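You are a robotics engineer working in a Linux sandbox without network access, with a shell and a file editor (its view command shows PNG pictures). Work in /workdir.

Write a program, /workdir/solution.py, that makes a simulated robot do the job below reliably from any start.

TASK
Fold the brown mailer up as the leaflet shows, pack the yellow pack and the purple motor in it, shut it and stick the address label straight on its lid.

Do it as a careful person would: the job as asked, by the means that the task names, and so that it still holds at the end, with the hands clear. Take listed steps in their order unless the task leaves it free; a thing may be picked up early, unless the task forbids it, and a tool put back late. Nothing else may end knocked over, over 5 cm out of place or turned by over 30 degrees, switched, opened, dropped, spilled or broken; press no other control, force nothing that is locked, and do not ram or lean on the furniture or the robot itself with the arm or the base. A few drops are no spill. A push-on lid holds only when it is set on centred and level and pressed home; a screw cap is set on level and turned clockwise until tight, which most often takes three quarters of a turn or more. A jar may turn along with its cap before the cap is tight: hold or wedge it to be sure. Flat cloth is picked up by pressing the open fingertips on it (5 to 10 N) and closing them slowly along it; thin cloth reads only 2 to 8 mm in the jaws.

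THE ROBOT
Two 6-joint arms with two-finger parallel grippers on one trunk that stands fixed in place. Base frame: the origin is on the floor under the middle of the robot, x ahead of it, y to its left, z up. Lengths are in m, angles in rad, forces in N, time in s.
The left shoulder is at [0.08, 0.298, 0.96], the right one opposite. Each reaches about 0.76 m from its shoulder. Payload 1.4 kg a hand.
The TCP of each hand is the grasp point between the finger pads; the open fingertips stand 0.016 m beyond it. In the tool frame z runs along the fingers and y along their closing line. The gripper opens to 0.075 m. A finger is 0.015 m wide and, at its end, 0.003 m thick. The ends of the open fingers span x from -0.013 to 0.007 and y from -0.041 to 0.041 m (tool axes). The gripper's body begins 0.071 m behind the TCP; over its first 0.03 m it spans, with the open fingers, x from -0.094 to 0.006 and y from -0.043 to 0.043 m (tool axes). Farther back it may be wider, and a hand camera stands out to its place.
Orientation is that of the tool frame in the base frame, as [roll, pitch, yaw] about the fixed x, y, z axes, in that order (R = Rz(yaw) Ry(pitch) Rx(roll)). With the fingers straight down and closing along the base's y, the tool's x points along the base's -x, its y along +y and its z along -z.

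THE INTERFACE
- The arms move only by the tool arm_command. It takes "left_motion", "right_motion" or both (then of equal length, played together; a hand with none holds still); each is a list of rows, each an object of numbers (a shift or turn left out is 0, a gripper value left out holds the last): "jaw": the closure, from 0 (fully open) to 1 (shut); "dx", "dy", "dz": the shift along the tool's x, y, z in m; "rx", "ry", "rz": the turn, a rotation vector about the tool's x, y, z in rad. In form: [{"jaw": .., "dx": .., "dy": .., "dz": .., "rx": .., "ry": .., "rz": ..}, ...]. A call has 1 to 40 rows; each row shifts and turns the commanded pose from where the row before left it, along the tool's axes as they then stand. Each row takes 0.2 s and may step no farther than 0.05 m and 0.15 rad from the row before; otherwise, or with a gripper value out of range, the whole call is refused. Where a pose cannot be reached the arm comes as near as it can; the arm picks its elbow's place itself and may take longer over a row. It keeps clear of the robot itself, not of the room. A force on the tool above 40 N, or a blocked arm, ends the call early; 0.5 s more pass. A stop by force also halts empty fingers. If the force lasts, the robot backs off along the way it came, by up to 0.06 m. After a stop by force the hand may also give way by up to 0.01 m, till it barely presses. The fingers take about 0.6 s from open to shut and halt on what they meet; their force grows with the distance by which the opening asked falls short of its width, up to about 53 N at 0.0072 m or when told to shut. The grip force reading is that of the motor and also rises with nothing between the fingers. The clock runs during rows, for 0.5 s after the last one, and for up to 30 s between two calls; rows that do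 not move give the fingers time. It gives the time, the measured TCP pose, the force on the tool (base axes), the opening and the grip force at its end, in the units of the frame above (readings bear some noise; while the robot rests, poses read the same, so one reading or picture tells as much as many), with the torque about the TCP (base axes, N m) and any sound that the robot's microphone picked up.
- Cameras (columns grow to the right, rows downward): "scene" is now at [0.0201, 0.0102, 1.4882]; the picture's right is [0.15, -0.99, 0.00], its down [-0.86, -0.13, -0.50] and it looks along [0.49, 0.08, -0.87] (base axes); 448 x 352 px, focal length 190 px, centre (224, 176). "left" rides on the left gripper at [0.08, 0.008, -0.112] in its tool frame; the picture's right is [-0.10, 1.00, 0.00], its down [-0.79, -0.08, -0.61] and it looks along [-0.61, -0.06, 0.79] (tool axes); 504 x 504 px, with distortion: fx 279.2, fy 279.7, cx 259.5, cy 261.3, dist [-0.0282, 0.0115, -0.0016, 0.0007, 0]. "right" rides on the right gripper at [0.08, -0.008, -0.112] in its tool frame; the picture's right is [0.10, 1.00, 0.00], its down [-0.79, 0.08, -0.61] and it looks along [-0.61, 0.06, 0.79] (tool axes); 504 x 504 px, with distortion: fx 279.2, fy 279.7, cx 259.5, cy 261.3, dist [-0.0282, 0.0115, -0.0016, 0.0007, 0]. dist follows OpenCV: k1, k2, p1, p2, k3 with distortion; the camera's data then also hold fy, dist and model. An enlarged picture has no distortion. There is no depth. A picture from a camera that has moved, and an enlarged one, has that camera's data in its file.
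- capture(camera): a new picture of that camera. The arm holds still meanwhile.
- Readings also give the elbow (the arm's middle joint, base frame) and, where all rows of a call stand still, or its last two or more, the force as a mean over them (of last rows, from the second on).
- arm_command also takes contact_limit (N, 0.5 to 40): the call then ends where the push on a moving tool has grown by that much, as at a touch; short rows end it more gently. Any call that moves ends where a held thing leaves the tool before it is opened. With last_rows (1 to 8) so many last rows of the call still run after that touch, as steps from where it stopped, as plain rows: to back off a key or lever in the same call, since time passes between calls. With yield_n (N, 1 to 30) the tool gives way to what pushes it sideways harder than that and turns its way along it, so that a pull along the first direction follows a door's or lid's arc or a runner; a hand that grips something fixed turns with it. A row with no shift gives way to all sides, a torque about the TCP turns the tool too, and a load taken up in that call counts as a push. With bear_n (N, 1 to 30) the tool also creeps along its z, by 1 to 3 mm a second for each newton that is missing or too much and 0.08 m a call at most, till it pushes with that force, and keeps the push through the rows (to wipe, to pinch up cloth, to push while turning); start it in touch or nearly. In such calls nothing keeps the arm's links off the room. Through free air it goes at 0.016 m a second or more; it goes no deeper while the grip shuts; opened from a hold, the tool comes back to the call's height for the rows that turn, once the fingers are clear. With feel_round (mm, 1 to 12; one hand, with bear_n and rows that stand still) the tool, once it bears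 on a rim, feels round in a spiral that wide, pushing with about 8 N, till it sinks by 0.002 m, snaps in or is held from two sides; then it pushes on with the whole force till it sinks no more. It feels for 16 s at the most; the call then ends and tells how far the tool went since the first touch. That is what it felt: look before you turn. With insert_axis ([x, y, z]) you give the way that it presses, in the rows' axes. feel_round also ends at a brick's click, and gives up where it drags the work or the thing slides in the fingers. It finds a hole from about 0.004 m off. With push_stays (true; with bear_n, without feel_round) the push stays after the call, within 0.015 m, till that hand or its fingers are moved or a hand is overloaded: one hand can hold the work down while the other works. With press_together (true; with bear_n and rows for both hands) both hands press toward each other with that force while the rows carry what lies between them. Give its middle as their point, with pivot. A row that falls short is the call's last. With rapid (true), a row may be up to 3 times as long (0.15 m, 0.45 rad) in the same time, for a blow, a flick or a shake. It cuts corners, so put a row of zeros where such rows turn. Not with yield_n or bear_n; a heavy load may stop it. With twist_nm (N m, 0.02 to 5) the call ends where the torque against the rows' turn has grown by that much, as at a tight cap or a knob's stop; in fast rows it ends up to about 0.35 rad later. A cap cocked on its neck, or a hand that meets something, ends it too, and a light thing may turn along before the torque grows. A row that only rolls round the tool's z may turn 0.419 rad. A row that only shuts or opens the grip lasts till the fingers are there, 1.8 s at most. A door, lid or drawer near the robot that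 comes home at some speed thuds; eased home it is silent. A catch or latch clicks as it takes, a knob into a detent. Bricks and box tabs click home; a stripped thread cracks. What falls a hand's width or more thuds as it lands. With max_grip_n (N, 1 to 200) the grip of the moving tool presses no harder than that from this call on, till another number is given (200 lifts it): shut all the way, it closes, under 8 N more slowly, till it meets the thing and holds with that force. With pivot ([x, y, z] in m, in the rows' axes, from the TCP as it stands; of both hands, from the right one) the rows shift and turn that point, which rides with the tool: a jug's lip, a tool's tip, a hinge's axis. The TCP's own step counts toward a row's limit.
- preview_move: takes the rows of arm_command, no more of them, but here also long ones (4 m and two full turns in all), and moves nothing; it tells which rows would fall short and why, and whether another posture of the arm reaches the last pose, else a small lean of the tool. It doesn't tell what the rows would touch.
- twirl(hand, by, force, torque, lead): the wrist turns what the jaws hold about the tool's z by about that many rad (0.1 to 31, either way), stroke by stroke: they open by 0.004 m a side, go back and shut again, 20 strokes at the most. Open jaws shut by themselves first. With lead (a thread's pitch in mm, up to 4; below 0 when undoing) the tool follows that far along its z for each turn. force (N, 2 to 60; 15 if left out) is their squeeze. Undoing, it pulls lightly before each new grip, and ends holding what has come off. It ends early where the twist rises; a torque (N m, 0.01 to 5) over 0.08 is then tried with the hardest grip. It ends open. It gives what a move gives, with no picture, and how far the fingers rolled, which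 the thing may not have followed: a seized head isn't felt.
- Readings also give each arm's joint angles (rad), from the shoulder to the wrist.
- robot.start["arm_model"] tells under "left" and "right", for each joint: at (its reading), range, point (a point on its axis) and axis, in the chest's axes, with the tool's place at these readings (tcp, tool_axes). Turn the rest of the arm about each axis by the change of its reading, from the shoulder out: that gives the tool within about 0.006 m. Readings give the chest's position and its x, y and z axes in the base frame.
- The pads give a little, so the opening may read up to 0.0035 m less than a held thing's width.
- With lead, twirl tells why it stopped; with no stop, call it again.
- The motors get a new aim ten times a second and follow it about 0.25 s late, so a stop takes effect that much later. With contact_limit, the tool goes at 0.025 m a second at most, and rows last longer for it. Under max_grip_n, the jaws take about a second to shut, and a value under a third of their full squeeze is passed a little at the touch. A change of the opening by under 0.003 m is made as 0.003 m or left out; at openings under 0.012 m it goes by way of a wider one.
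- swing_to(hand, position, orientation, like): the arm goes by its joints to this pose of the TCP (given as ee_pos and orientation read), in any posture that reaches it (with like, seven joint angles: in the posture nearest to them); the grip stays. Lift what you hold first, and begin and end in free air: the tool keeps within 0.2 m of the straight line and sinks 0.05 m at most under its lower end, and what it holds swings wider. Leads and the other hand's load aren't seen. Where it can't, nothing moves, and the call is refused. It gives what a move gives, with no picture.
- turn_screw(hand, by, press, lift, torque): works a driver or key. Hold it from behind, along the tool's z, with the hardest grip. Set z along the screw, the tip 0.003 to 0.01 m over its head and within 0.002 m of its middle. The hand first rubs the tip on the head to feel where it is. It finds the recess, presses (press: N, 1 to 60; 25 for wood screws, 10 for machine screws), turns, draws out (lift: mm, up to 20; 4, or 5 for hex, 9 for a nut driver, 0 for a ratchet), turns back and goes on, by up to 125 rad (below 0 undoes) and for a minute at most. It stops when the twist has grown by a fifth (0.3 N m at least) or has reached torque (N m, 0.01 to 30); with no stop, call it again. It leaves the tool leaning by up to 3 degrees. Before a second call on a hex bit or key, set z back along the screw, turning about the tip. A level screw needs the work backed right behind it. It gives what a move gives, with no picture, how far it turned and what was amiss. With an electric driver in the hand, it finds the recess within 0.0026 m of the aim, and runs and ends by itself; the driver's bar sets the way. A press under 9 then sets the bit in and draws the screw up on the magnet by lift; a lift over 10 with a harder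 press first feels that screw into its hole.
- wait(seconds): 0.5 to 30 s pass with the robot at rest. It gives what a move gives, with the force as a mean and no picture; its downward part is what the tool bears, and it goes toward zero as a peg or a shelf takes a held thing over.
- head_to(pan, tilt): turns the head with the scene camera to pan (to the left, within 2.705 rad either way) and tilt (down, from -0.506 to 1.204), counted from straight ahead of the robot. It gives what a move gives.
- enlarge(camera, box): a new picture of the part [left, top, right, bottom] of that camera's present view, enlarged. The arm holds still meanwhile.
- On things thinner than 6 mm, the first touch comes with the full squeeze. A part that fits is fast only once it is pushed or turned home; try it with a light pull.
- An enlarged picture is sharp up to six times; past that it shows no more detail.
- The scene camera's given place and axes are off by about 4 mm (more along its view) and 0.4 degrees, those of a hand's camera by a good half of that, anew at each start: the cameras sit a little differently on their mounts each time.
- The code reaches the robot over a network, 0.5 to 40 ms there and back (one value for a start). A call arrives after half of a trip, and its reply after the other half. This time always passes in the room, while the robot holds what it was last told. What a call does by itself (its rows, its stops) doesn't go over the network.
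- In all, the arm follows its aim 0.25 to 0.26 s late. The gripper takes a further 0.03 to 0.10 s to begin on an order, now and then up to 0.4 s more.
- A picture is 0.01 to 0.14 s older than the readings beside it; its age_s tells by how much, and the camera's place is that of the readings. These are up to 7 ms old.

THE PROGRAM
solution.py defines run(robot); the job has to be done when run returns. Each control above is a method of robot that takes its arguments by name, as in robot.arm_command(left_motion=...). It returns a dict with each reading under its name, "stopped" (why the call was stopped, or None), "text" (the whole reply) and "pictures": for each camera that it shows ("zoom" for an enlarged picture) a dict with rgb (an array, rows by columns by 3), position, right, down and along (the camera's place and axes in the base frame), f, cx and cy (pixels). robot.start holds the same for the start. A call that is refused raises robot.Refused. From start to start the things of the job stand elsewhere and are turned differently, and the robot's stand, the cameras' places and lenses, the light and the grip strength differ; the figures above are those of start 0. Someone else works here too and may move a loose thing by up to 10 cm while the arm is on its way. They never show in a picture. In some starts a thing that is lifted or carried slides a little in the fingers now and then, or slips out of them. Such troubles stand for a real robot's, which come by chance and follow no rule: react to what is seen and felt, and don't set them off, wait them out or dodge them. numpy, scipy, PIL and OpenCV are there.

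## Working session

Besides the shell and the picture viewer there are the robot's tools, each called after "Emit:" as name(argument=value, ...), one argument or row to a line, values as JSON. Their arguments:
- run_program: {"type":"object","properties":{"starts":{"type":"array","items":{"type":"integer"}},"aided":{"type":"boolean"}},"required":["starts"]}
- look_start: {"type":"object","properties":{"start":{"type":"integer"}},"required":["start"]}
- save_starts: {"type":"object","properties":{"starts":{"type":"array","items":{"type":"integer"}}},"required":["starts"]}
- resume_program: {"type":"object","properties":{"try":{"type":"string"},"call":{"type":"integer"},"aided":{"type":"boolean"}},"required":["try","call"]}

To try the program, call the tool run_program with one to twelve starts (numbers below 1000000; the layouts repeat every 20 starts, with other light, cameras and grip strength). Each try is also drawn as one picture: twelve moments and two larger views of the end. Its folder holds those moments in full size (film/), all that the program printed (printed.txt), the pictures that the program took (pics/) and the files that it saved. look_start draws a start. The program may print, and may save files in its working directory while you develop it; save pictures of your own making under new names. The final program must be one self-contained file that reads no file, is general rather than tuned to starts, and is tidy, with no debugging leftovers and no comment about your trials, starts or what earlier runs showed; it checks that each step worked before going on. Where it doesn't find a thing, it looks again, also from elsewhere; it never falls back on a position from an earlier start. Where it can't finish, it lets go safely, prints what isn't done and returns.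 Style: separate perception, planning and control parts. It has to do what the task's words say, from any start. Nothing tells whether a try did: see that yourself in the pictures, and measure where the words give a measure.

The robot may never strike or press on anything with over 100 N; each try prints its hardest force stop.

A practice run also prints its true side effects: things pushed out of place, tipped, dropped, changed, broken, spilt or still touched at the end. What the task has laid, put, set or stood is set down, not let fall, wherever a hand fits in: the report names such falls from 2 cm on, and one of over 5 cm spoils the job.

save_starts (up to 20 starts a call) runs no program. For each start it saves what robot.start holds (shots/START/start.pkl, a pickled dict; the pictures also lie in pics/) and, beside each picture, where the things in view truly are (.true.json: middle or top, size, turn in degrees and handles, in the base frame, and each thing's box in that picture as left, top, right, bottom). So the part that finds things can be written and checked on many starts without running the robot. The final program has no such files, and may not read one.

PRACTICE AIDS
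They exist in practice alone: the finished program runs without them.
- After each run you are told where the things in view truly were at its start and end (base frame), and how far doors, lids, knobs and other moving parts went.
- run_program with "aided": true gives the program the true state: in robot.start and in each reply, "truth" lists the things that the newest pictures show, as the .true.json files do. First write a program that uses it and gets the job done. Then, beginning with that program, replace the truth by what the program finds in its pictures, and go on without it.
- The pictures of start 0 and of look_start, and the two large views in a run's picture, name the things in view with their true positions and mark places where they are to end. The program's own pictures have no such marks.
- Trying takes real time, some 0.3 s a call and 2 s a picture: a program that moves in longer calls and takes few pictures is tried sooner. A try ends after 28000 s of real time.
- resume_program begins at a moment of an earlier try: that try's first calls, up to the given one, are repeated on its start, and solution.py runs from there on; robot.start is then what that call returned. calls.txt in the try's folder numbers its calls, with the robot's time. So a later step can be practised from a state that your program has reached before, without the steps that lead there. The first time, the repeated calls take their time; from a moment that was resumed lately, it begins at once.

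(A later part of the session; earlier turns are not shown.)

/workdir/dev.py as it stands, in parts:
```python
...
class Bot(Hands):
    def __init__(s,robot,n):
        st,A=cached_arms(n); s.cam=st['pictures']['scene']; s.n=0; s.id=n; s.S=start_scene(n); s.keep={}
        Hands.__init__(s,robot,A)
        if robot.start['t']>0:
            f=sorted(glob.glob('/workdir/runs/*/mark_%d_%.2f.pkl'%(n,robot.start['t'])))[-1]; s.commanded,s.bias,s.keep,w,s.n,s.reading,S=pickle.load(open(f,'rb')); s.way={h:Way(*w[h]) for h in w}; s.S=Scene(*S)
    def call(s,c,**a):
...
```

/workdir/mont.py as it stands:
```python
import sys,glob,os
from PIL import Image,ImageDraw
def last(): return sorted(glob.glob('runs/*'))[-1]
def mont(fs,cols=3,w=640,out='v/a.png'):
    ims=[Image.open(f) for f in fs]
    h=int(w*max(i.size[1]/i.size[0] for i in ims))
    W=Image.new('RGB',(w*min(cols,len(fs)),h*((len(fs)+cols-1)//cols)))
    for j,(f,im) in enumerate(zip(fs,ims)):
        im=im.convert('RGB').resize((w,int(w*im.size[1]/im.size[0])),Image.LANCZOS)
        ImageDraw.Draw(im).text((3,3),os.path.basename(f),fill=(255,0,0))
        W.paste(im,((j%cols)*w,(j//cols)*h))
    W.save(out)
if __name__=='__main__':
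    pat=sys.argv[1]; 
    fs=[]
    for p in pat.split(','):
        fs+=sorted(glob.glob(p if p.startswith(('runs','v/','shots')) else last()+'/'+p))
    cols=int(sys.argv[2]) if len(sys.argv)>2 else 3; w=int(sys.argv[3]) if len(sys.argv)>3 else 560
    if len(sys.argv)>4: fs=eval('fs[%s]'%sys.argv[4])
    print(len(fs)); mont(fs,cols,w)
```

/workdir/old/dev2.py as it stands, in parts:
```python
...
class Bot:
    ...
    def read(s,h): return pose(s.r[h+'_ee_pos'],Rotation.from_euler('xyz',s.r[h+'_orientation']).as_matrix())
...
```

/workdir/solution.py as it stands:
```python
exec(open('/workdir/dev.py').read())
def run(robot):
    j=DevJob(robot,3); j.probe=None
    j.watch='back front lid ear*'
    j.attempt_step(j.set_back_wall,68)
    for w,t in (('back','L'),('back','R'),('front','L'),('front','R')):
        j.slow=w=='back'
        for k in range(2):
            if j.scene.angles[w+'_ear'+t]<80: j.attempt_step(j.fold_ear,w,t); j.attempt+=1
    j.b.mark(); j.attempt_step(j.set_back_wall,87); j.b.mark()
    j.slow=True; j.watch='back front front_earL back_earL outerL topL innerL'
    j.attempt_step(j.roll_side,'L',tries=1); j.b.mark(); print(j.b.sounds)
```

```bash
cd /workdir && cat src/h_job.py; cat runs/061_start3/printed.txt; cat runs/061_start3/calls.txt | tail -3
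```

```text
# ======================================================================================
# The job, step by step
# ======================================================================================
class Job:
    def plan(self, what, script_of, ranges_of, dislike=None, hands=HANDS):
        """The script for a piece of work, with the working hand and the values that leave the most room."""
        found = {hand: choose(self.arms, lambda **values: script_of(hand, **values), ranges_of(hand), dislike, self.attempt)
                 for hand in hands}
        hand = min(found, key=lambda hand: found[hand][2])
        values, self.room, self.cost = found[hand]
        self.best = hand, values
        if self.room < -0.002:
            raise Trouble("no room to " + what)
        return script_of(hand, **values)

    def perform(self, script):
        self.hands.travel(script.stages[0].ways, self.scene)
        legs = []
        stages = [stage for stage in script.stages[1:] if stage.step]
        for stage in stages:
            legs.append((stage.ways, stage.step))
            if stage.pause is not None or stage is stages[-1]:
                self.hands.follow(legs, **({"max_grip_n": stage.grip} if stage.grip else {}))
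                legs, self.scene = [], stage.scene
                if stage.pause:
                    self.hands.wait(stage.pause)
                self.note(script.stages.index(stage))
                if stage.check:
                    stage.check()

    def home_bearing(self, hand):
        """The direction from the mailer to an arm's foot, in the mailer's frame."""
        u, v, _ = apply(inv(self.scene.box), self.arms[hand].base)
        return np.degrees(np.arctan2(v, u))

    def stance(self, hand, prefix="", tilt=(0, 48)):
        """Ranges of heading, tilt and roll that suit an arm."""
        home = self.home_bearing(hand)
        return {prefix + "heading": (home + 50, home + 310), prefix + "tilt": tilt, prefix + "roll": (home - 125, home + 125)}

    def pin(self, hand, tilt=(-35, 48)):
        """Ranges of heading and tilt for the hand that holds the card down while this one works."""
        home = self.home_bearing(other_than(hand))
        return {"hold_heading": (home + 55, home + 305), "hold_tilt": tilt}

    def resting(self, hand):
        y = np.clip(self.scene.box[1, 3] + self.arms[hand].side * 0.33, -0.48, 0.52)
        return Way(pose([0.3, y, self.scene.floor + 0.19], DOWN), 0.02)

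    def clear_view(self):
        away = [hand for hand in HANDS if np.linalg.norm(self.hands.pose(hand)[:3, 3] - self.resting(hand).T[:3, 3]) > 0.04]
        if away:
            self.hands.travel({hand: self.resting(hand) for hand in away}, self.scene)

    def caught(self, hand, direction):
        """A check that a finger has not run on in the direction in which it pushes."""
        def check():
            if self.hands.miss(hand) @ direction > 0.014:
                raise Trouble("the edge slipped off the finger")
        return check

    def arrived(self, hand, within, otherwise):
        def check():
            if np.linalg.norm(self.hands.miss(hand)) > within:
                raise Trouble(otherwise)
        return check

    def gripped(self, hand, what):
        def check():
            if self.hands.opening(hand) < 0.0012:
                raise Trouble(f"the jaws missed the {what}")
        return check

    # ---- front and back wall ---------------------------------------------------------
    def raise_front(self, scooped=36, top=82):
        """Pins the back wall, scoops the front edge up and takes it in the jaws; then bends the back crease and the
        front one far enough for a finger to get under the walls."""
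        scene = self.scene.laid_flat()
        box, forward, start = scene.box, scene.box[:3, 1], max(scene.angles["back"], 0)
        tipped = lambda angle, **angles: scene.but(box @ turn_about(BACK_CREASE, -X * rad(angle)), back=angle, **angles)
        low, rest = 10, 38

        def script_of(hand, scoop_u, scoop_flip, u, flip, slant, skew, hold_u, hold_v, hold_heading, hold_tilt):
            def scoop(angle, load=1.0):
                return scooping(box, BACK_CREASE + vec(scoop_u, 0, 0), -Y, 0.168, angle, aim(90, 6, 90 + 90 * np.sign(scoop_flip)),
                                0.024, load * 5.5, load * min(angle / 8, 1.4))

            def fold(tip, angle, force=(0, 0, 0)):
                then = tipped(tip, front=angle)
                return pinching(then.panel("front"), place, 90 + skew, flip).pushing(then.box[:3, :3] @ force), None, then

            place = vec(u, -0.094, 0)
            grip = pinching(tipped(low).box @ turn_about(place, vec(-rad(slant), 0, 0)), place, 90 + skew, flip, 0.05)
            hold = straddling(box, hold_u, hold_v + 0.032 * abs(cos(hold_heading)), hold_heading, hold_tilt)
            before = scoop(0, 0).moved(-0.009 * forward)
            s = Script(hand, tipped(start), ["front", "front_earL", "front_earR"])
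            s.via(before.moved(0.025 * Z), hold.moved(0.025 * Z))
            s.via(before.moved(0.002 * Z), hold.moved(0.003 * Z), step=0.012)
            s.via(before.pushing(-3 * Z), hold.pushing(-16 * Z), pause=0)
            s.via(scoop(0, 0).pushing(forward - 5 * Z), step=0.004)
            s.via(scoop(0).pushing(5.5 * forward - 6 * Z), hold.pushing(-16 * Z - 2 * forward), pause=0)
            s.add(scoop(0))
            for angle in (1, 4, 10, 20):
                s.via(scoop(angle), step=0.009)
            s.add(scoop(scooped), None, tipped(scooped), step=0.009, pause=0, check=self.caught(hand, forward))
            s.via(scoop(22, 0.5), hold.pushing(-16 * Z), step=0.03)
            s.via(scoop(low, 0.1), None, tipped(low), step=0.03)
            s.via(scoop(low, 0).moved(-0.008 * forward))
            s.add(grip.backed(0.03), step=0.03)
            s.add(grip, pause=0)
            s.via(fold(14, 42)[0].opened(0.018), step=0.01)
            s.add(*fold(14, 42), pause=0.5)
            s.via(*fold(35, 28, 2.4 * Z), step=0.03)
            s.via(*fold(55, 20, 2.4 * Z), step=0.03)
            s.add(*fold(top, 16, 2.4 * Z), step=0.03, pause=6)
            s.via(*fold(55, 22), step=0.03)
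            s.via(None, hold)
            s.via(None, hold.backed(0.04), step=0.03)
            s.add(None, hold.moved(0.1 * Z + 0.12 * self.arms[other_than(hand)].side * Y), step=0.035, pause=0)
            s.via(*fold(40, 35), step=0.03)
            s.via(*fold(20, 50), step=0.03)
            for angle in (70, 92):
                then = scene.but(back=rest, front=angle)
                s.add(pinching(then.panel("front"), place, 90 + skew, flip).pushing(-3 * Z), None, then, step=0.03)
            s.stages[-1].pause = 2
            done = pinching(scene.but(front=70).panel("front"), place, 90 + skew, flip)
            s.via(done)
            s.via(done.opened(0.05))
            s.via(done.opened(0.05).backed(0.05), None, scene.but(back=rest, front=48), step=0.03)
            return s

        self.perform(self.plan("raise the front wall", script_of, lambda hand: dict(
            scoop_u=(-0.07, 0.07), scoop_flip=(-1, 1), u=(-0.062, 0.062), flip=(-1, 1), slant=(25, 48), skew=(-45, 45),
            hold_u=(-0.06, 0.06), hold_v=(0.078, 0.108), **self.pin(hand)),
            lambda scoop_u, u, hold_u, skew, **_: 0.05 * abs(scoop_u - hold_u) + 0.01 * (abs(u) < 0.028)
            + 0.01 * (abs(scoop_u) < 0.022) + 3e-5 * abs(skew)))

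    def press_flat(self, script, work, hold, force):
        """Stages that set the holding fingers on the card, which may stand tipped, and press it down."""
        ends = apply(hold.T, [(0, y * hold.opening / 2, TIP[2]) for y in (-1, 1)])
        rise = apply(self.scene.box @ inv(script.scene.box), ends) - ends
        rise = np.where(rise[..., 0, 2:] > rise[..., 1, 2:], rise[..., 0, :], rise[..., 1, :])
        script.add(work, hold.moved(rise + 0.03 * Z), self.scene)
        script.via(None, hold.moved(rise + 0.004 * Z), step=0.015)
        script.via(None, hold.moved(0.002 * Z), step=0.012)
        script.via(None, hold.pushing(-force * Z), self.scene.laid_flat(), pause=0)

    def sweep(self, script, name, at, angles, away, dwell, or_else=lambda angle: ()):
        """Stages in which shut fingers bend a crease through these angles, hold it there and let it spring back."""
        scene, start, top = script.scene, angles[0], angles[-1]
        end = SET_SHARE * top
        script.add(at(start))
        for k, angle in enumerate(angles[1:], 1):
            script.add(at(angle, np.clip((angle - start) / 30, 0, 1)), None, scene.but(**{name: angle}),
                       pause=dwell if angle == top else None)
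            for angles_then in or_else(angle):
                script.or_else(**angles_then)
        for angle in np.linspace(top, end - 8, 5)[1:]:
            script.via(at(angle), step=0.03)
        script.add(at(end - 8).backed(away), None, scene.but(**{name: end}), step=0.03)

    def crease_front(self, top=144):
        """Bends the front wall right over, so that it springs back to upright."""
        scene = self.scene.laid_flat()
        angles = np.linspace(scene.angles["front"] - 4, top, 7)

        def script_of(hand, u, heading, tilt, roll, follow, hold_u, hold_v, hold_heading, hold_tilt):
            def at(angle, load=0.0):
                R = scene.box[:3, :3] @ rot(-X * rad(follow * (angle - top))[..., None]) @ aim(heading, tilt, roll)
                return sweeping(scene.but(front=angle).panel("front"), FRONT_AND_EARS, -side * u, -0.103, R,
                                load * np.interp(angle, [125, top], [3.8, 11]))
            side, s = self.arms[hand].side, Script(hand, scene, ["front"])
            hold = straddling(scene.box, side * hold_u, hold_v - 0.022 * abs(cos(hold_heading)), hold_heading, hold_tilt, 0.04)
            self.press_flat(s, at(angles[0]).backed(0.04), hold, 20)
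            self.sweep(s, "front", at, angles, 0.04, 12)
            s.via(None, hold)
            s.via(None, hold.moved(0.05 * Z))
            return s

        self.perform(self.plan("fold the front wall", script_of, lambda hand: dict(
            u=(0.022, 0.065), follow=(0, 0.4), hold_u=(-0.02, 0.07), hold_v=(0.03, 0.043), **self.stance(hand, tilt=(10, 55)),
            **self.pin(hand)),
            lambda u, hold_u, heading, tilt, **_: 0.15 * (u + hold_u) + 3e-4 * np.maximum(30 - tilt * sin(heading), 0)))

    def crease_back(self, top=147):
        """Bends the back wall right over, by the lid and at last by its own rim, so that it springs back to upright."""
        scene = self.scene.laid_flat()
        angles = np.r_[np.linspace(scene.angles["back"] - 4, 95, 4), 110, 122, 133]

        def script_of(hand, first_u, last_u, first_v, last_v, follow, heading, tilt, roll, hold_u, hold_heading, hold_tilt, **last):
            def at(angle, load=0.0, slid=0.0):
                stance = between((heading, tilt, roll), last.values(), slid)
                R = scene.box[:3, :3] @ rot(X * rad((1 - slid) * follow * (angle - top))[..., None]) @ aim(*stance)
                u, v = between((first_u, first_v), (last_u, last_v), np.interp(angle, [angles[0], 100], [0, 1]))
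                v = v + slid * (0.106 - v)
                return sweeping(scene.but(back=angle).panel("lid"), LID_AND_WINGS, -side * u, v, R, load * 0.24 / (v - 0.0515))
            side, s = self.arms[hand].side, Script(hand, scene, ["lid", "back", "wingL", "wingR"])
            hold = straddling(scene.box, side * hold_u, 0, hold_heading, hold_tilt, 0.072)
            self.press_flat(s, at(angles[0]).backed(0.07), hold, 22)
            s.add(at(angles[0]))
            for angle in angles[1:]:
                s.add(at(angle, np.clip((angle - angles[0]) / 30, 0, 1)), None, scene.but(back=angle))
            for slid in (0.5, 1):
                w = at(131, 0.9, slid)
                s.add(w.pushing(w.force - 0.45 * np.linalg.norm(w.force, axis=-1)[..., None] * s.scene.panel("back")[:3, 1]))
            s.add(at(top, 0, 1).pushing(scene.box[:3, :3] @ [0, -4.5, -13.5]), None, scene.but(back=top), pause=14)
            s.via(at(133, 1, 1), step=0.03)
            s.via(at(133, 1, 0.5), step=0.03)
            for angle in np.linspace(133, 72, 5):
                s.via(at(angle, 0.5 * (angle > 100)), step=0.03)
            s.add(at(72).backed(0.07), None, scene.but(back=80), step=0.03)
            s.via(None, hold)
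            s.via(None, hold.moved(0.05 * Z))
            return s

        self.perform(self.plan("fold the back wall", script_of, lambda hand: dict(
            first_u=(0.05, 0.095), last_u=(0, 0.062), first_v=(0.165, 0.19), last_v=(0.16, 0.2), follow=(0, 0.5), hold_u=(0.14, 0.195),
            **self.stance(hand, tilt=(30, 70)), **self.pin(hand, (-48, 48)), **self.stance(hand, "last_", (0, 50))),
            lambda first_u, last_u, last_v, hold_u, heading, roll, last_heading, last_roll, **_:
            0.15 * first_u + 0.02 * (last_u + hold_u) / (last_v - 0.05) + 2e-5 * (abs(heading - last_heading) + abs(roll - last_roll))))

    # ---- ears and side walls ---------------------------------------------------------
    def hold_front(self, script, work, hold_u, hold_skew, hold_flip, upright=88):
        """Stages that take the front wall in the jaws, set it upright and press it on the board; gives the last ones."""
        scene = script.scene
        place = vec(self.arms[script.hand].side * hold_u, -0.094, 0)
        grip, hold = (pinching(scene.but(front=angle).panel("front"), place, 90 + hold_skew, hold_flip)
                      for angle in (scene.angles["front"], upright))
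        script.touched = {**script.touched, other_than(script.hand): ["front"]}
        script.add(work, grip.opened(0.03).backed(0.045))
        script.add(None, grip.opened(0.03), pause=0)
        script.via(None, grip, pause=0.5, check=self.gripped(other_than(script.hand), "front wall"))
        script.via(None, hold.pushing(-12 * Z), scene.but(front=upright), pause=0)
        return hold, grip, grip.opened(0.03), grip.opened(0.03).backed(0.05)

    HOLD_FRONT = dict(hold_u=(0.028, 0.055), hold_skew=(-50, 50), hold_flip=(-1, 1))

    def fold_ear(self, wall, tag, top=156):
        """Pushes an ear in until it nearly lies on its wall, so that it springs back to square."""
        scene, name = self.scene.laid_flat(), wall + "_ear" + tag
        side, end = 1 if tag == "R" else -1, 1 if wall == "back" else -1
        angles = np.linspace(scene.angles[name] - 10, top, 8)
        leant = scene.angles["back"]
        parts = [part * (side, end) for part in (rectangle(0.105, 0.127, 0.0545, 0.08 if wall == "back" else 0.099),
                                                 rectangle(0.06, 0.095, 0.0515, 0.1165), rectangle(0.08, 0.127, 0.092, 0.105))]

        def script_of(hand, v, heading, tilt, roll, last_heading, last_tilt, last_roll, turn_at, **hold):
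            def at(angle, load=0.0):
                stance = between((heading, tilt, roll), (last_heading, last_tilt, last_roll), np.clip(0.5 + (angle - turn_at) / 130, 0, 1))
                then = scene.but(front=88, back=np.interp(angle, [80, 130], [leant + 6, 66]), **{name: angle})
                return sweeping(then.panel(name), OUTLINES[name], side * 0.115, end * v, scene.box[:3, :3] @ aim(*stance), load * 2.3,
                                parts[:2 + (wall == "back")])
            s = Script(hand, scene, [name])
            release = self.hold_front(s, at(angles[0]).backed(0.06), **hold)
            self.sweep(s, name, at, angles, 0.07, 2, lambda angle: [{"back": leant + 12 if angle < 110 else 60}][:wall == "back"])
            for w in release:
                s.via(None, w)
            return s

        self.perform(self.plan("fold the " + name, script_of, lambda hand: dict(
            **self.HOLD_FRONT, **self.stance(hand, tilt=(0, 58)), **self.stance(hand, "last_"), turn_at=(50, 100), v=(0.064, 0.074)),
            lambda v, heading, roll, last_heading, last_roll, tilt, last_tilt, **_:
            0.05 * v + 1e-5 * (abs(heading - last_heading) + abs(roll - last_roll) + tilt + last_tilt), [HANDS[side > 0]]))

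    def set_back_wall(self, goal):
        """The back crease has some friction: a push on a wing, from behind or from the front, sets the wall's lean."""
        scene = self.scene.laid_flat()
        face = np.sign(goal - scene.angles["back"])
        start = scene.angles["back"] - 9 * face

        def script_of(hand, u, heading, tilt, roll, **hold):
            def at(angle, push=0.0):
                frame = scene.but(back=angle).panel(wing) @ np.diag([face, 1, face, 1])
                return sweeping(frame, OUTLINES[wing] * (face, 1), face * side * u, 0.172, scene.box[:3, :3] @ aim(heading, tilt, roll), push)
            side = -self.arms[hand].side
            wing = "wing" + "LR"[int(side > 0)]
            s = Script(hand, scene, [wing])
            release = self.hold_front(s, at(start).backed(0.05), **hold)
            s.add(at(start))
            s.add(at(goal, 0.5), None, s.scene.but(back=goal), step=0.008, pause=1)
            s.add(at(goal - 13 * face), step=0.006)
            s.add(at(goal - 13 * face).backed(0.05))
            for w in release:
                s.via(None, w)
            return s

        self.perform(self.plan("set the back wall's lean", script_of, lambda hand: dict(
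            **self.HOLD_FRONT, u=(0.1, 0.115), **self.stance(hand, tilt=(20, 70))), lambda u, **_: 0.1 * u))

    def roll_side(self, tag):
        """Tips the mailer to get a finger under a side flap, stands the flap against the ears and rolls it over them:
        one finger bends the inner wall down while the other backs the outer wall, until the tab clicks home."""
        scene, side = self.scene.laid_flat(), 1 if tag == "R" else -1
        box, inward = scene.box, -side * scene.box[:3, 0]
        names = [part + tag for part in ("outer", "top", "inner")]
        rest, kink = scene.angles[names[0]], scene.angles[names[1]] + scene.angles[names[2]]
        first = max(rest, 24)
        flat = rest + kink / 2 < first
        tipping = box @ pose(0.016 * Z) @ turn_about(-side * 0.083 * X, -side * Y * rad(8)) @ inv(box)

        def script_of(hand, v, lean, first_lean, first_across, across, **hold):
            def bent(outer, over):
                return s.scene.but(box, **dict(zip(names, (outer, min(0.7 * over, 90), max(0.3 * over, over - 90)))))

            def pushed(outer, over, load=1.0):
                tilt, leant = between((first_across, first_lean), (across, lean), np.interp(outer + over - kink, [62, 102], [0, 1]))
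                shut = sweeping(bent(outer, over).panel(names[2]), OUTLINES[names[2]], side * 0.199, v,
                                box[:3, :3] @ leaning(-side * tilt, leant), load * np.interp(over, [kink, kink + 50], [1.2, 2.8]))
                return with_one_finger(shut, np.interp(outer + over - kink, [36, 67], [0.012, 0.07]), inward)

            def straddled(over, gap, tilt, lever):
                tip = apply(panel_pose(names[2], bent(90, over).angles), vec(side * (0.155 + lever), 0, -CARD / 2))
                opening = (0.0845 + gap - side * tip[0]) / cos(tilt)
                R = leaning(-side * tilt, lean)
                return way(box, vec(tip[0], v, tip[2]), R, opening, pad(R, opening, side * X), -(2 + sin(over)) * Z)

            s = Script(hand, scene, names + ["front_ear" + tag, "back_ear" + tag])
            under = pushed(first - 0.1 * kink, kink - 5 - 0.1 * kink, 0)
            outside = under.moved(-0.04 * inward)
            release = self.hold_front(s, outside.moved(0.02 * Z), **hold)
            held = release[0]
            if flat:
                s.via(None, held)
                s.add(outside, Way(tipping @ held.T), s.scene.but(tipping @ box))
                s.add(under)
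                s.add(pushed(first, kink + 10), held.pushing(-2 * Z), bent(first, kink + 10), step=0.008, pause=0)
            else:
                s.add(under)
            s.via(None, held.pushing(-12 * Z), pause=0)
            for outer in np.linspace(first, 91, 5)[1:]:
                s.add(pushed(outer, kink + 12), None, bent(outer, kink + 12))
            for over in (45, 70, 88):
                if over > kink + 12:
                    s.add(pushed(90, over), None, bent(90, over), step=0.012)
            for over, gap, tilt, lever in ((112, 0.004, 18, 0.036), (130, 0.004, 10, 0.041), (150, 0.003, 3, 0.046)):
                s.add(straddled(over, gap, tilt, lever), None, bent(90, over), step=0.008)
            s.stages[-1].pause, s.stages[-1].check = 0, self.arrived(hand, 0.02, "the fingers did not get round the side wall")
            s.via(straddled(160, 0.002, 0, 0.049), pause=0)
            s.via(straddled(168, 0.001, -2, 0.052), pause=0)
            home = straddled(180, 0.001, -3, 0.055)
            s.via(home.opened(0.014), pause=0)
            s.add(home.opened(0.0095), None, bent(90, 180), step=0.004, pause=1)
            if self.probe: self.probe(s, home)
            s.via(home.opened(0.026).pushing(0 * Z), pause=0)
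            s.add(home.opened(0.026).backed(0.07))
            for w in release:
                s.via(None, w)
            return s

        self.perform(self.plan("roll the side wall", script_of, lambda hand: dict(
            v=(-0.025, 0.005), lean=(0, 45), first_lean=(0, 35), first_across=(45, 58), across=(25, 40), **self.HOLD_FRONT),
            lambda v, lean, **_: 0.1 * abs(v) + 1e-4 * lean, [HANDS[side > 0]]))

    def latched(self, tag):
        return sum(self.scene.angles[part + tag] for part in ("outer", "top", "inner")) > 255

    # ---- moving the mailer -----------------------------------------------------------
    def carry(self, goal):
        """Takes the mailer by its front wall to a pose on the board."""
        scene = self.scene
        path = lambda share, lift: scene.but(shifted(blend(scene.box, goal, share), lift * Z))
        lift = next((lift for lift in (0.025, 0.06) if min(path(share, lift - 0.02).gap() for share in np.linspace(0, 1, 9)) > 0.012), 0.115)
        droop = 0 if self.latched("L") or self.latched("R") else 10

        def script_of(hand, u, skew, flip):
            def holding(then, front):
                return pinching(then.but(front=front).panel("front"), vec(u, -0.094, 0), 90 + skew, flip)
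            front = scene.angles["front"]
            grip, end = holding(scene, front), holding(path(1, 0), front)
            s = Script(hand, scene, ["front"])
            s.add(grip.opened(0.03).backed(0.045), self.resting(other_than(hand)))
            s.add(grip.opened(0.03), pause=0)
            s.via(grip, pause=0.5)
            for share in np.linspace(0, 1, 4):
                s.add(holding(path(share, lift), front - droop), None, path(share, lift), step=0.025)
            s.add(end, None, path(1, 0), pause=0)
            s.via(end.opened(0.03))
            s.add(end.opened(0.03).backed(0.05))
            return s

        self.perform(self.plan("move the mailer", script_of, lambda hand: dict(u=(-0.06, 0.06), skew=(-50, 50), flip=(-1, 1)),
                               lambda u, skew, **_: 0.01 * (abs(u) < 0.028) + 0.02 * abs(u) + 2e-5 * abs(skew)))
Traceback (most recent call last):
  File "solution.py", line 3, in run
    j=DevJob(robot,3); j.probe=None
  File "<string>", line 74, in __init__
  File "<string>", line 47, in __init__
IndexError: list index out of range
45 154.5 s arm_command
46 157.0 s arm_command
47 157.1 s enlarge
```

```bash
cd /workdir && python3 - <<'E'
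s=open('dev.py').read()
s=s.replace("""f=sorted(glob.glob('/workdir/runs/*/mark_%d_%.2f.pkl'%(n,robot.start['t'])))[-1]; s.commanded""","""f=[f for f in sorted(glob.glob('/workdir/runs/*/mark_%d_*.pkl'%n)) if abs(float(f.split('_')[-1][:-4])-robot.start['t'])<0.6][-1]; print(f,robot.start['t']); s.commanded""")
open('dev.py','w').write(s)
E
cat dry.py; ls runs/060_start3; tail -5 runs/060_start3/calls.txt; grep -n "^4[4-9] " runs/060_start3/calls.txt
```

```text
"""kinematic dry run of solution.py: python3 dry.py START [run_dir call_mark_file]"""
import sys,os
exec(open('/workdir/dev.py').read())
class Mock:
    class Refused(Exception): pass
    def __init__(s,n,mark=None):
        s.start=pickle.load(open(f'/workdir/shots/{n}/start.pkl','rb')); s.A={h:Arm(s.start,h) for h in HANDS}
        if mark: m=pickle.load(open(mark,'rb')); s.start=dict(m[5],pictures=s.start['pictures']); s.T=dict(m[0])
        else: s.T={h:pose(s.start[h+'_ee_pos'],Rotation.from_euler('xyz',s.start[h+'_orientation']).as_matrix()) for h in HANDS}
        s.r={k:v for k,v in s.start.items() if k not in('truth','pictures')}; s.r.update(text='',stopped=None)
    def arm_command(s,left_motion=None,right_motion=None,**o):
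        ms={h:m for h,m in (('left',left_motion),('right',right_motion)) if m}; s.r=dict(s.r)
        n=len(next(iter(ms.values()))); assert 1<=n<=40 and all(len(m)==n for m in ms.values())
        for k in range(n):
            for h,m in ms.items():
                x=np.array([m[k].get(c,0) for c in ('dx','dy','dz','rx','ry','rz')],float); s.T[h]=s.T[h]@twist(x)
                if 'jaw' in m[k]: s.r[h+'_opening']=0.075*(1-m[k]['jaw'])
            L={h:Limb(s.A[h],s.A[h].solve(s.T[h])[None],s.r[h+'_opening']) for h in HANDS}
            g=min(L['left'].room_to_limb(L['right'])[0],*[l.room_to_trunk()[0] for l in L.values()])
            if g<0: print('GUARD? %.0f mm at t=%.1f'%(g*1000,s.r['t']))
        for h in ms:
            s.r[h+'_ee_pos']=s.T[h][:3,3].tolist(); s.r[h+'_orientation']=Rotation.from_matrix(s.T[h][:3,:3]).as_euler('xyz').tolist(); s.r[h+'_joint angles']=np.insert(s.A[h].solve(s.T[h]),2,0).tolist()
        s.r['t']+=0.2*n+0.5; return s.r
    def preview_move(s,**k): return dict(text="")
    def wait(s,seconds): return s.r
    def enlarge(s,**k): return dict(s.r,pictures={'zoom':s.start['pictures']['scene']})
    def capture(s,camera): return dict(s.r,pictures={camera:s.start['pictures'][camera]})
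import runpy
m=Mock(int(sys.argv[1]),os.path.abspath(sys.argv[2]) if len(sys.argv)>2 else None); os.makedirs('/tmp/dry',exist_ok=True); os.chdir('/tmp/dry'); os.environ['DRY']='1'
runpy.run_path('/workdir/solution.py')['run'](m); print('dry ok t=%.0f'%m.r['t'])
calls.txt
film
film.png
mark_3_157.00.pkl
mark_3_274.90.pkl
mark_3_299.30.pkl
mark_3_344.20.pkl
pics
printed.txt
solution.py
z_047.pkl
z_064.pkl
z_081.pkl
z_091.pkl
z_101.pkl
z_111.pkl
z_140.pkl
136 337.2 s arm_command
137 338.6 s arm_command
138 341.1 s arm_command
139 344.2 s arm_command
140 344.2 s enlarge
44:44 151.8 s arm_command
45:45 154.5 s arm_command
46:46 157.0 s arm_command
47:47 157.1 s enlarge
48:48 168.8 s arm_command
49:49 169.9 s arm_command
```

Emit:
resume_program(
  try="060_start3",
  call=47,
  aided=true,
)

```text
start 3: the program ran to its end; ended at 366 s after 106 calls; force stops 0; side effects: none; picture: runs/062_start3/film.png
truly, at the start (base frame, m): brown mailer middle [0.415, -0.01, 0.75], turned -90.0 degrees; yellow pack middle [0.58, 0.354, 0.762], turned -41.0 degrees; brown mailer inside top [0.419, -0.01, 0.752], turned -90.0 degrees; purple motor middle [0.569, 0.187, 0.767], turned 68.0 degrees; address label middle [0.418, -0.325, 0.824], turned -90.0 degrees; brown mailer left inner wall middle [0.415, 0.177, 0.75], turned to -0.0 degrees (shut 90.0, open 0.0); brown mailer left wall top middle [0.415, 0.142, 0.75], turned to -0.0 degrees (shut 90.0, open 0.0); brown mailer right front ear middle [0.332, -0.113, 0.75], turned to -0.0 degrees (shut 90.0, open 0.0); brown mailer left front ear middle [0.332, 0.093, 0.75], turned to -0.0 degrees (shut 90.0, open 0.0); brown mailer left outer wall middle [0.415, 0.106, 0.75], turned to -0.0 degrees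 (shut 90.0, open 0.0); brown mailer right wall top middle [0.415, -0.162, 0.75], turned to -0.0 degrees (shut 90.0, open 0.0); brown mailer right outer wall middle [0.415, -0.126, 0.75], turned to 0.0 degrees (shut 90.0, open 0.0); brown mailer right inner wall middle [0.415, -0.197, 0.75], turned to -0.0 degrees (shut 90.0, open 0.0); brown mailer front wall middle [0.331, -0.01, 0.75], turned to 0.0 degrees (shut 90.0, open 0.0); brown mailer left back ear middle [0.498, 0.093, 0.75], turned to 0.0 degrees (shut 90.0, open 0.0); brown mailer right back ear middle [0.498, -0.113, 0.75], turned to 0.0 degrees (shut 90.0, open 0.0)
truly, at the end (base frame, m): brown mailer middle [0.404, 0.002, 0.75], turned -98.0 degrees; yellow pack middle [0.58, 0.354, 0.762], turned -41.0 degrees; brown mailer inside top [0.408, 0.001, 0.752], turned -98.0 degrees; purple motor middle [0.569, 0.187, 0.767], turned 68.0 degrees; address label middle [0.418, -0.325, 0.824], turned -90.0 degrees; label feeder middle [0.461, -0.325, 0.786], turned -90.0 degrees; brown mailer right inner wall middle [0.38, -0.183, 0.752], turned to 1.2 degrees (shut 90.0, open 0.0); brown mailer right wall top middle [0.384, -0.149, 0.751], turned to 1.1 degrees (shut 90.0, open 0.0); brown mailer left wall top middle [0.415, 0.081, 0.817], turned to 69.5 degrees (shut 90.0, open 0.0); brown mailer left front ear middle [0.385, 0.085, 0.782], turned to 89.5 degrees (shut 90.0, open 0.0); brown mailer right lid wing middle [0.452, -0.101, 0.865], turned to -0.5 degrees (shut 90.0, open 0.0); brown mailer left lid wing middle [0.477, 0.089, 0.865], turned to 0.2 degrees (shut 90.0, open 0.0); brown mailer left outer wall middle [0.415, 0.084, 0.783], turned to 89.9 degrees (shut 90.0, open 0.0); brown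 mailer left inner wall middle [0.414, 0.077, 0.786], turned to 109.1 degrees (shut 90.0, open 0.0); brown mailer right outer wall middle [0.389, -0.113, 0.751], turned to 0.1 degrees (shut 90.0, open 0.0); brown mailer right front ear middle [0.364, -0.072, 0.782], turned to 93.2 degrees (shut 90.0, open 0.0)
truly, parts that move: brown mailer left inner wall turns from 90 (shut) to 0 (open) degrees: -0 at the start, -0 to 109.6 on the way, 109.1 at the end; brown mailer left wall top turns from 90 (shut) to 0 (open) degrees: -0 at the start, -0.3 to 98.1 on the way, 69.5 at the end; brown mailer right front ear turns from 90 (shut) to 0 (open) degrees: -0 at the start, -1.1 to 167.7 on the way, 93.2 at the end; brown mailer left front ear turns from 90 (shut) to 0 (open) degrees: -0 at the start, -1.1 to 163.7 on the way, 89.5 at the end; brown mailer left outer wall turns from 90 (shut) to 0 (open) degrees: -0 at the start, -0 to 90.4 on the way, 89.9 at the end; brown mailer right wall top turns from 90 (shut) to 0 (open) degrees: -0 at the start, -0 to 1.6 on the way, 1.1 at the end; brown mailer right outer wall turns from 90 (shut) to 0 (open) degrees: 0 at the start, 0 to 4.3 on the way, 0.1 at the end; brown mailer right inner wall turns from 90 (shut) to 0 (open) degrees: -0 at the start, -0 to 1.2 on the way, 1.2 at the end
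nnerL=7 outerL=58 topL=8 | 409 -11 -93.0 t0 l err[3, 0, 2] F[-2, 1, -1] r err[1, -1, 2] F[-1, 0, 15]
11 o70/3 back=86 beL=89 front=88 feL=91 innerL=6 outerL=75 topL=7 | 409 -11 -93.0 t0 l err[3, -1, 1] F[-1, 0, -1] r err[1, -1, 2] F[-2, 0, 15]
12 o70/3 back=86 beL=90 front=88 feL=91 innerL=7 outerL=90 topL=8 | 409 -12 -93.0 t0 l err[1, -2, -2] F[-1, -2, 0] r err[2, -1, 2] F[0, 0, 16]
13 o70/3 back=86 beL=90 front=88 feL=91 innerL=14 outerL=90 topL=30 | 409 -12 -93.0 t0 l err[-1, -2, -2] F[-2, -1, 2] r err[2, -1, 2] F[0, 0, 13]
14 o70/3 back=86 beL=90 front=88 feL=91 innerL=13 outerL=90 topL=58 | 409 -12 -93.0 t0 l err[-2, -3, -4] F[-3, -1, 1] r err[2, -1, 2] F[1, 0, 15]
15 o70/3 back=86 beL=90 front=88 feL=91 innerL=12 outerL=90 topL=79 | 409 -12 -93.0 t0 l err[-3, -3, -5] F[-1, 1, 1] r err[2, -1, 2] F[1, 0, 14]
16 o48/3 back=86 beL=89 front=88 feL=91 innerL=22 outerL=87 topL=92 | 409 -12 -93.0 t0 l err[2, -2, 1] F[1, 0, 3] r err[2, -1, 2] F[0, 0, 14]
17 o46/3 back=86 beL=89 front=88 feL=89 innerL=36 outerL=88 topL=98 | 409 -12 -93.0 t0 l err[2, -2, -1] F[-1, -1, 3] r err[2, -1, 2] F[0, -1, 15]
18 o36/3 back=86 beL=89 front=88 feL=89 innerL=50 outerL=89 topL=98 | 409 -12 -93.0 t0 l err[4, -2, 0] F[-1, -1, 2] r err[2, -1, 2] F[0, 0, 14]
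19 o28/3 back=86 beL=90 front=88 feL=89 innerL=62 outerL=89 topL=98 | 409 -12 -93.0 t0 l err[4, -2, -1] F[0, 0, 1] r err[2, -1, 2] F[1, 0, 16]
20 o22/3 back=86 beL=89 front=88 feL=89 innerL=94 outerL=89 topL=76 | 409 -12 -93.0 t0 l err[1, -4, -2] F[0, -1, 1] r err[2, -1, 2] F[1, -1, 13]
TEXT ['stopped in row 1 (left hand): the held thing left the tool; the commanded pose is now the measured one']
21 o12/3 back=86 beL=90 front=88 feL=90 innerL=108 outerL=90 topL=70 | 409 -12 -93.0 t0 l err[2, -3, 1] F[-1, -1, 4] r err[2, -2, 2] F[2, -2, 13]
22 o10/3 back=86 beL=90 front=89 feL=90 innerL=109 outerL=90 topL=71 | 409 -12 -93.0 t0 l err[2, -3, 0] F[0, 0, 1] r err[1, -2, 2] F[1, -1, 16]
23 o26/3 back=86 beL=90 front=89 feL=90 innerL=109 outerL=90 topL=70 | 409 -12 -93.0 t0 l err[0, -1, 1] F[0, 0, 0] r err[1, -2, 2] F[1, -1, 15]
24 o26/3 back=86 beL=90 front=89 feL=90 innerL=109 outerL=90 topL=70 | 409 -12 -93.0 t0 l err[1, 1, -2] F[1, 1, -1] r err[2, -2, 2] F[1, 0, 16]
28 o26/30 back=85 beL=90 front=88 feL=90 innerL=109 outerL=90 topL=70 | 409 -12 -93.0 t0 l err[1, 1, -2] F[0, 0, 0] r err[1, -2, -4] F[0, 1, -1]
look t=366 back=85 beL=90 beR=87 front=88 feL=90 feR=93 innerL=109 outerL=90 topL=70 | 404 2 -98.0 t0
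MARK  153 t=366
[]
```

```bash
cd /workdir && cut -c1-170 runs/062_start3/printed.txt | grep -v "^[0-9]" ; python3 mont.py 'pics/*zoom.png' 3 520
```

```text
/workdir/runs/060_start3/mark_3_157.00.pkl 157.1
plan set the back wall's lean right hold_u=0.0446 hold_skew=-4.07 hold_flip=0.698 u=0.1 heading=180 tilt=57.1 roll=-85.1 room 19 cost 10 4.0s
look t=182 back=71 beL=-17 beR=-17 front=80 | 414 -11 -91.0 t0
plan fold the back_earL left hold_u=0.0474 hold_skew=33.6 hold_flip=-1 heading=22.9 tilt=41.9 roll=-61.8 last_heading=74.2 last_tilt=48 last_roll=-81.9 turn_at=78.2 v=0.0
look t=214 back=71 beL=89 beR=-17 front=82 | 413 -12 -92.0 t0
plan fold the back_earR right hold_u=0.0443 hold_skew=-33.5 hold_flip=0.908 heading=193 tilt=38.8 roll=-106 last_heading=99 last_tilt=48 last_roll=-92.6 turn_at=64.7 v=0.
look t=247 back=68 beL=89 beR=88 front=84 | 412 -11 -92.0 t0
plan fold the front_earL left hold_u=0.0347 hold_skew=22.6 hold_flip=-1 heading=-6.63 tilt=16.5 roll=-4.46 last_heading=-23.2 last_tilt=41.1 last_roll=-4.46 turn_at=92.9 
look t=271 back=68 beL=89 beR=88 front=85 feL=91 | 411 -12 -92.0 t0
plan fold the front_earR right hold_u=0.0449 hold_skew=-21.4 hold_flip=0.404 heading=142 tilt=14.7 roll=-126 last_heading=178 last_tilt=44.6 last_roll=-126 turn_at=73.8 v
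look t=296 back=69 beL=89 beR=88 front=85 feL=91 feR=93 | 412 -11 -92.0 t0
MARK  113 t=296
plan set the back wall's lean left hold_u=0.0537 hold_skew=3.56 hold_flip=-0.367 u=0.1 heading=5.01 tilt=28.2 roll=-4.76 room 19 cost 10 3.8s
look t=319 back=87 beL=89 beR=88 front=85 feL=91 feR=93 | 411 -11 -92.0 t0
MARK  123 t=319
plan roll the side wall left v=0.000234 lean=30.3 first_lean=17.3 first_across=57.3 across=31.5 hold_u=0.0462 hold_skew=34.6 hold_flip=-0.143 room 11 cost 6 7.8s
TEXT ['stopped in row 1 (left hand): the held thing left the tool; the commanded pose is now the measured one']
look t=366 back=85 beL=90 beR=87 front=88 feL=90 feR=93 innerL=109 outerL=90 topL=70 | 404 2 -98.0 t0
MARK  153 t=366
[]
8
```

View /workdir/runs/062_start3/film.png

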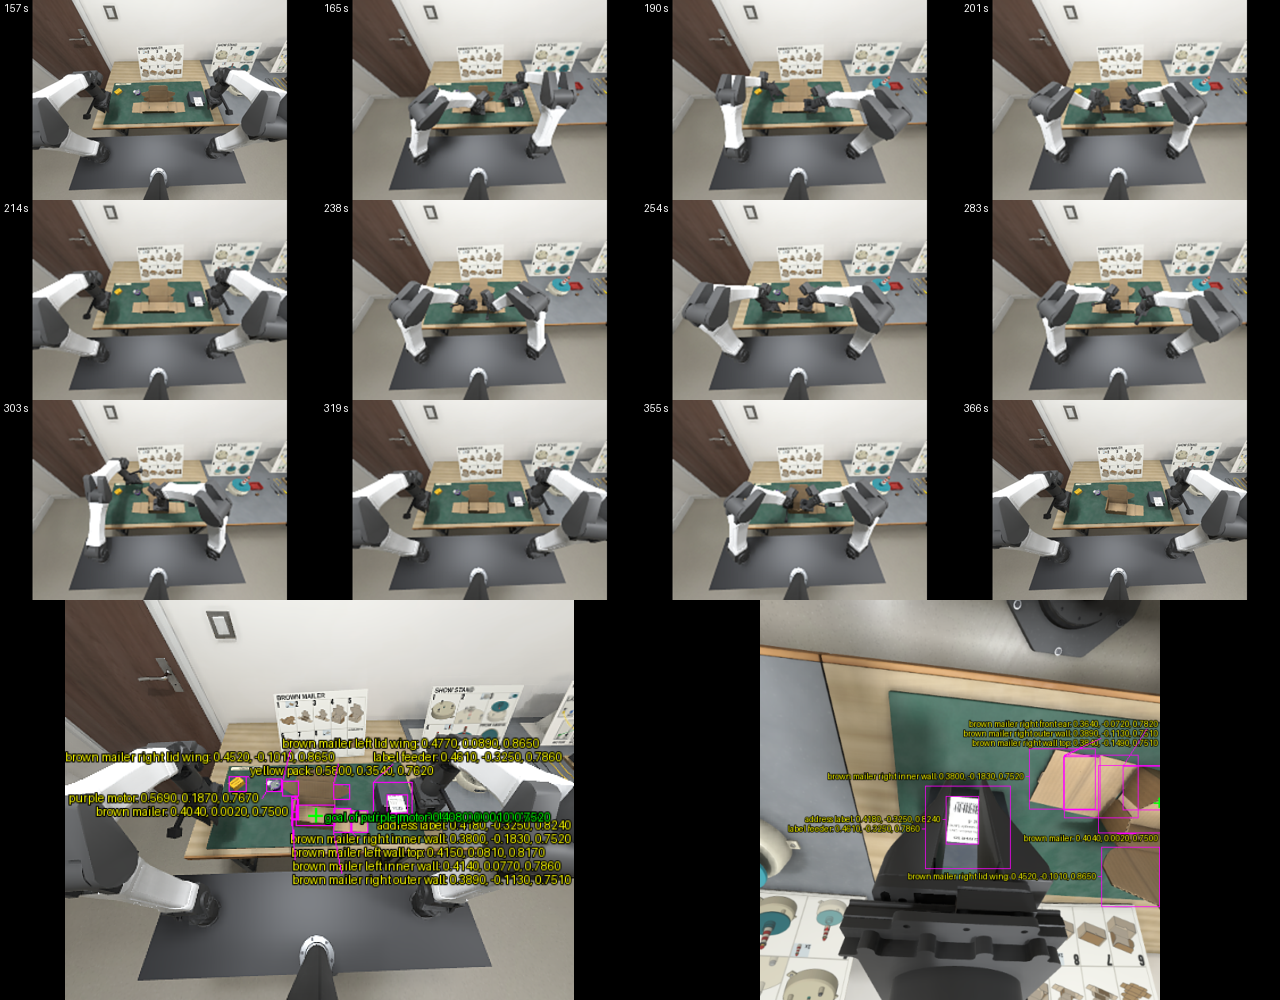

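```bash
cd /workdir && python3 mont.py 'pics/*zoom.png' 2 760 "[-2:]" ; cat mont.py; grep -n -i "sound\|click" runs/062_start3/*.txt | head; sed -n '/^plan roll/,$p' runs/062_start3/printed.txt | cut -c1-150 | head -14
```

```text
import sys,glob,os
from PIL import Image,ImageDraw
def last(): return sorted(glob.glob('runs/*'))[-1]
def mont(fs,cols=3,w=640,out='v/a.png'):
    ims=[Image.open(f) for f in fs]
    h=int(w*max(i.size[1]/i.size[0] for i in ims))
    W=Image.new('RGB',(w*min(cols,len(fs)),h*((len(fs)+cols-1)//cols)))
    for j,(f,im) in enumerate(zip(fs,ims)):
        im=im.convert('RGB').resize((w,int(w*im.size[1]/im.size[0])),Image.LANCZOS)
        ImageDraw.Draw(im).text((3,3),os.path.basename(f),fill=(255,0,0))
        W.paste(im,((j%cols)*w,(j//cols)*h))
    W.save(out)
if __name__=='__main__':
    pat=sys.argv[1]; 
    fs=[]
    for p in pat.split(','):
        fs+=sorted(glob.glob(p if p.startswith(('runs','v/','shots')) else last()+'/'+p))
    cols=int(sys.argv[2]) if len(sys.argv)>2 else 3; w=int(sys.argv[3]) if len(sys.argv)>3 else 560
    if len(sys.argv)>4: fs=eval('fs[%s]'%sys.argv[4])
    print(len(fs)); mont(fs,cols,w)
plan roll the side wall left v=0.000234 lean=30.3 first_lean=17.3 first_across=57.3 across=31.5 hold_u=0.0462 hold_skew=34.6 hold_flip=-0.143 room 11 
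1 o12/30 back=87 beL=89 front=85 feL=91 innerL=0 outerL=0 topL=-0 | 411 -11 -92.0 t0 l err[0, 1, 0] F[1, 0, 0] r err[1, -3, 1] F[2, -1, 0]
2 o12/3 back=86 beL=89 front=84 feL=91 innerL=0 outerL=0 topL=-0 | 410 -11 -92.0 t0 l err[0, 1, 0] F[0, 0, 0] r err[1, -2, 2] F[0, 0, 1]
3 o12/3 back=86 beL=89 front=88 feL=91 innerL=0 outerL=0 topL=-0 | 410 -11 -92.0 t0 l err[0, 1, 0] F[1, 0, 2] r err[1, 0, 2] F[-1, -1, 14]
5 o12/3 back=86 beL=89 front=84 feL=91 innerL=0 outerL=0 topL=-0 | 408 -11 -92.0 t9 l err[1, 0, 0] F[0, 0, 1] r err[2, -2, -3] F[-1, 1, -1]
6 o12/3 back=86 beL=89 front=84 feL=91 innerL=0 outerL=2 topL=0 | 408 -11 -92.0 t9 l err[0, 1, -1] F[-2, 1, -1] r err[3, -2, -3] F[-1, 2, 0]
7 o12/3 back=86 beL=89 front=88 feL=91 innerL=7 outerL=19 topL=8 | 409 -11 -93.0 t1 l err[2, 0, 0] F[-1, 1, -1] r err[2, -3, 1] F[2, 0, 4]
8 o12/3 back=86 beL=89 front=88 feL=91 innerL=8 outerL=20 topL=8 | 409 -11 -93.0 t0 l err[2, 0, 0] F[0, 1, -1] r err[1, -2, 2] F[-1, 1, 12]
9 o44/3 back=86 beL=89 front=88 feL=91 innerL=7 outerL=40 topL=8 | 409 -11 -93.0 t0 l err[3, -1, 0] F[-2, 0, -2] r err[1, -1, 2] F[-1, 0, 14]
10 o70/3 back=86 beL=89 front=88 feL=91 innerL=7 outerL=58 topL=8 | 409 -11 -93.0 t0 l err[3, 0, 2] F[-2, 1, -1] r err[1, -1, 2] F[-1, 0, 15]
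11 o70/3 back=86 beL=89 front=88 feL=91 innerL=6 outerL=75 topL=7 | 409 -11 -93.0 t0 l err[3, -1, 1] F[-1, 0, -1] r err[1, -1, 2] F[-2, 0, 15]
12 o70/3 back=86 beL=90 front=88 feL=91 innerL=7 outerL=90 topL=8 | 409 -12 -93.0 t0 l err[1, -2, -2] F[-1, -2, 0] r err[2, -1, 2] F[0, 0, 16]
13 o70/3 back=86 beL=90 front=88 feL=91 innerL=14 outerL=90 topL=30 | 409 -12 -93.0 t0 l err[-1, -2, -2] F[-2, -1, 2] r err[2, -1, 2] F[0, 0, 13]
14 o70/3 back=86 beL=90 front=88 feL=91 innerL=13 outerL=90 topL=58 | 409 -12 -93.0 t0 l err[-2, -3, -4] F[-3, -1, 1] r err[2, -1, 2] F[1, 0, 15]Traceback (most recent call last):
  File "/workdir/mont.py", line 19, in <module>
    if len(sys.argv)>4: fs=eval('fs[%s]'%sys.argv[4])
                           ~~~~^^^^^^^^^^^^^^^^^^^^^^
  File "<string>", line 1
    fs[[-2:]]
          ^
SyntaxError: invalid syntax
```

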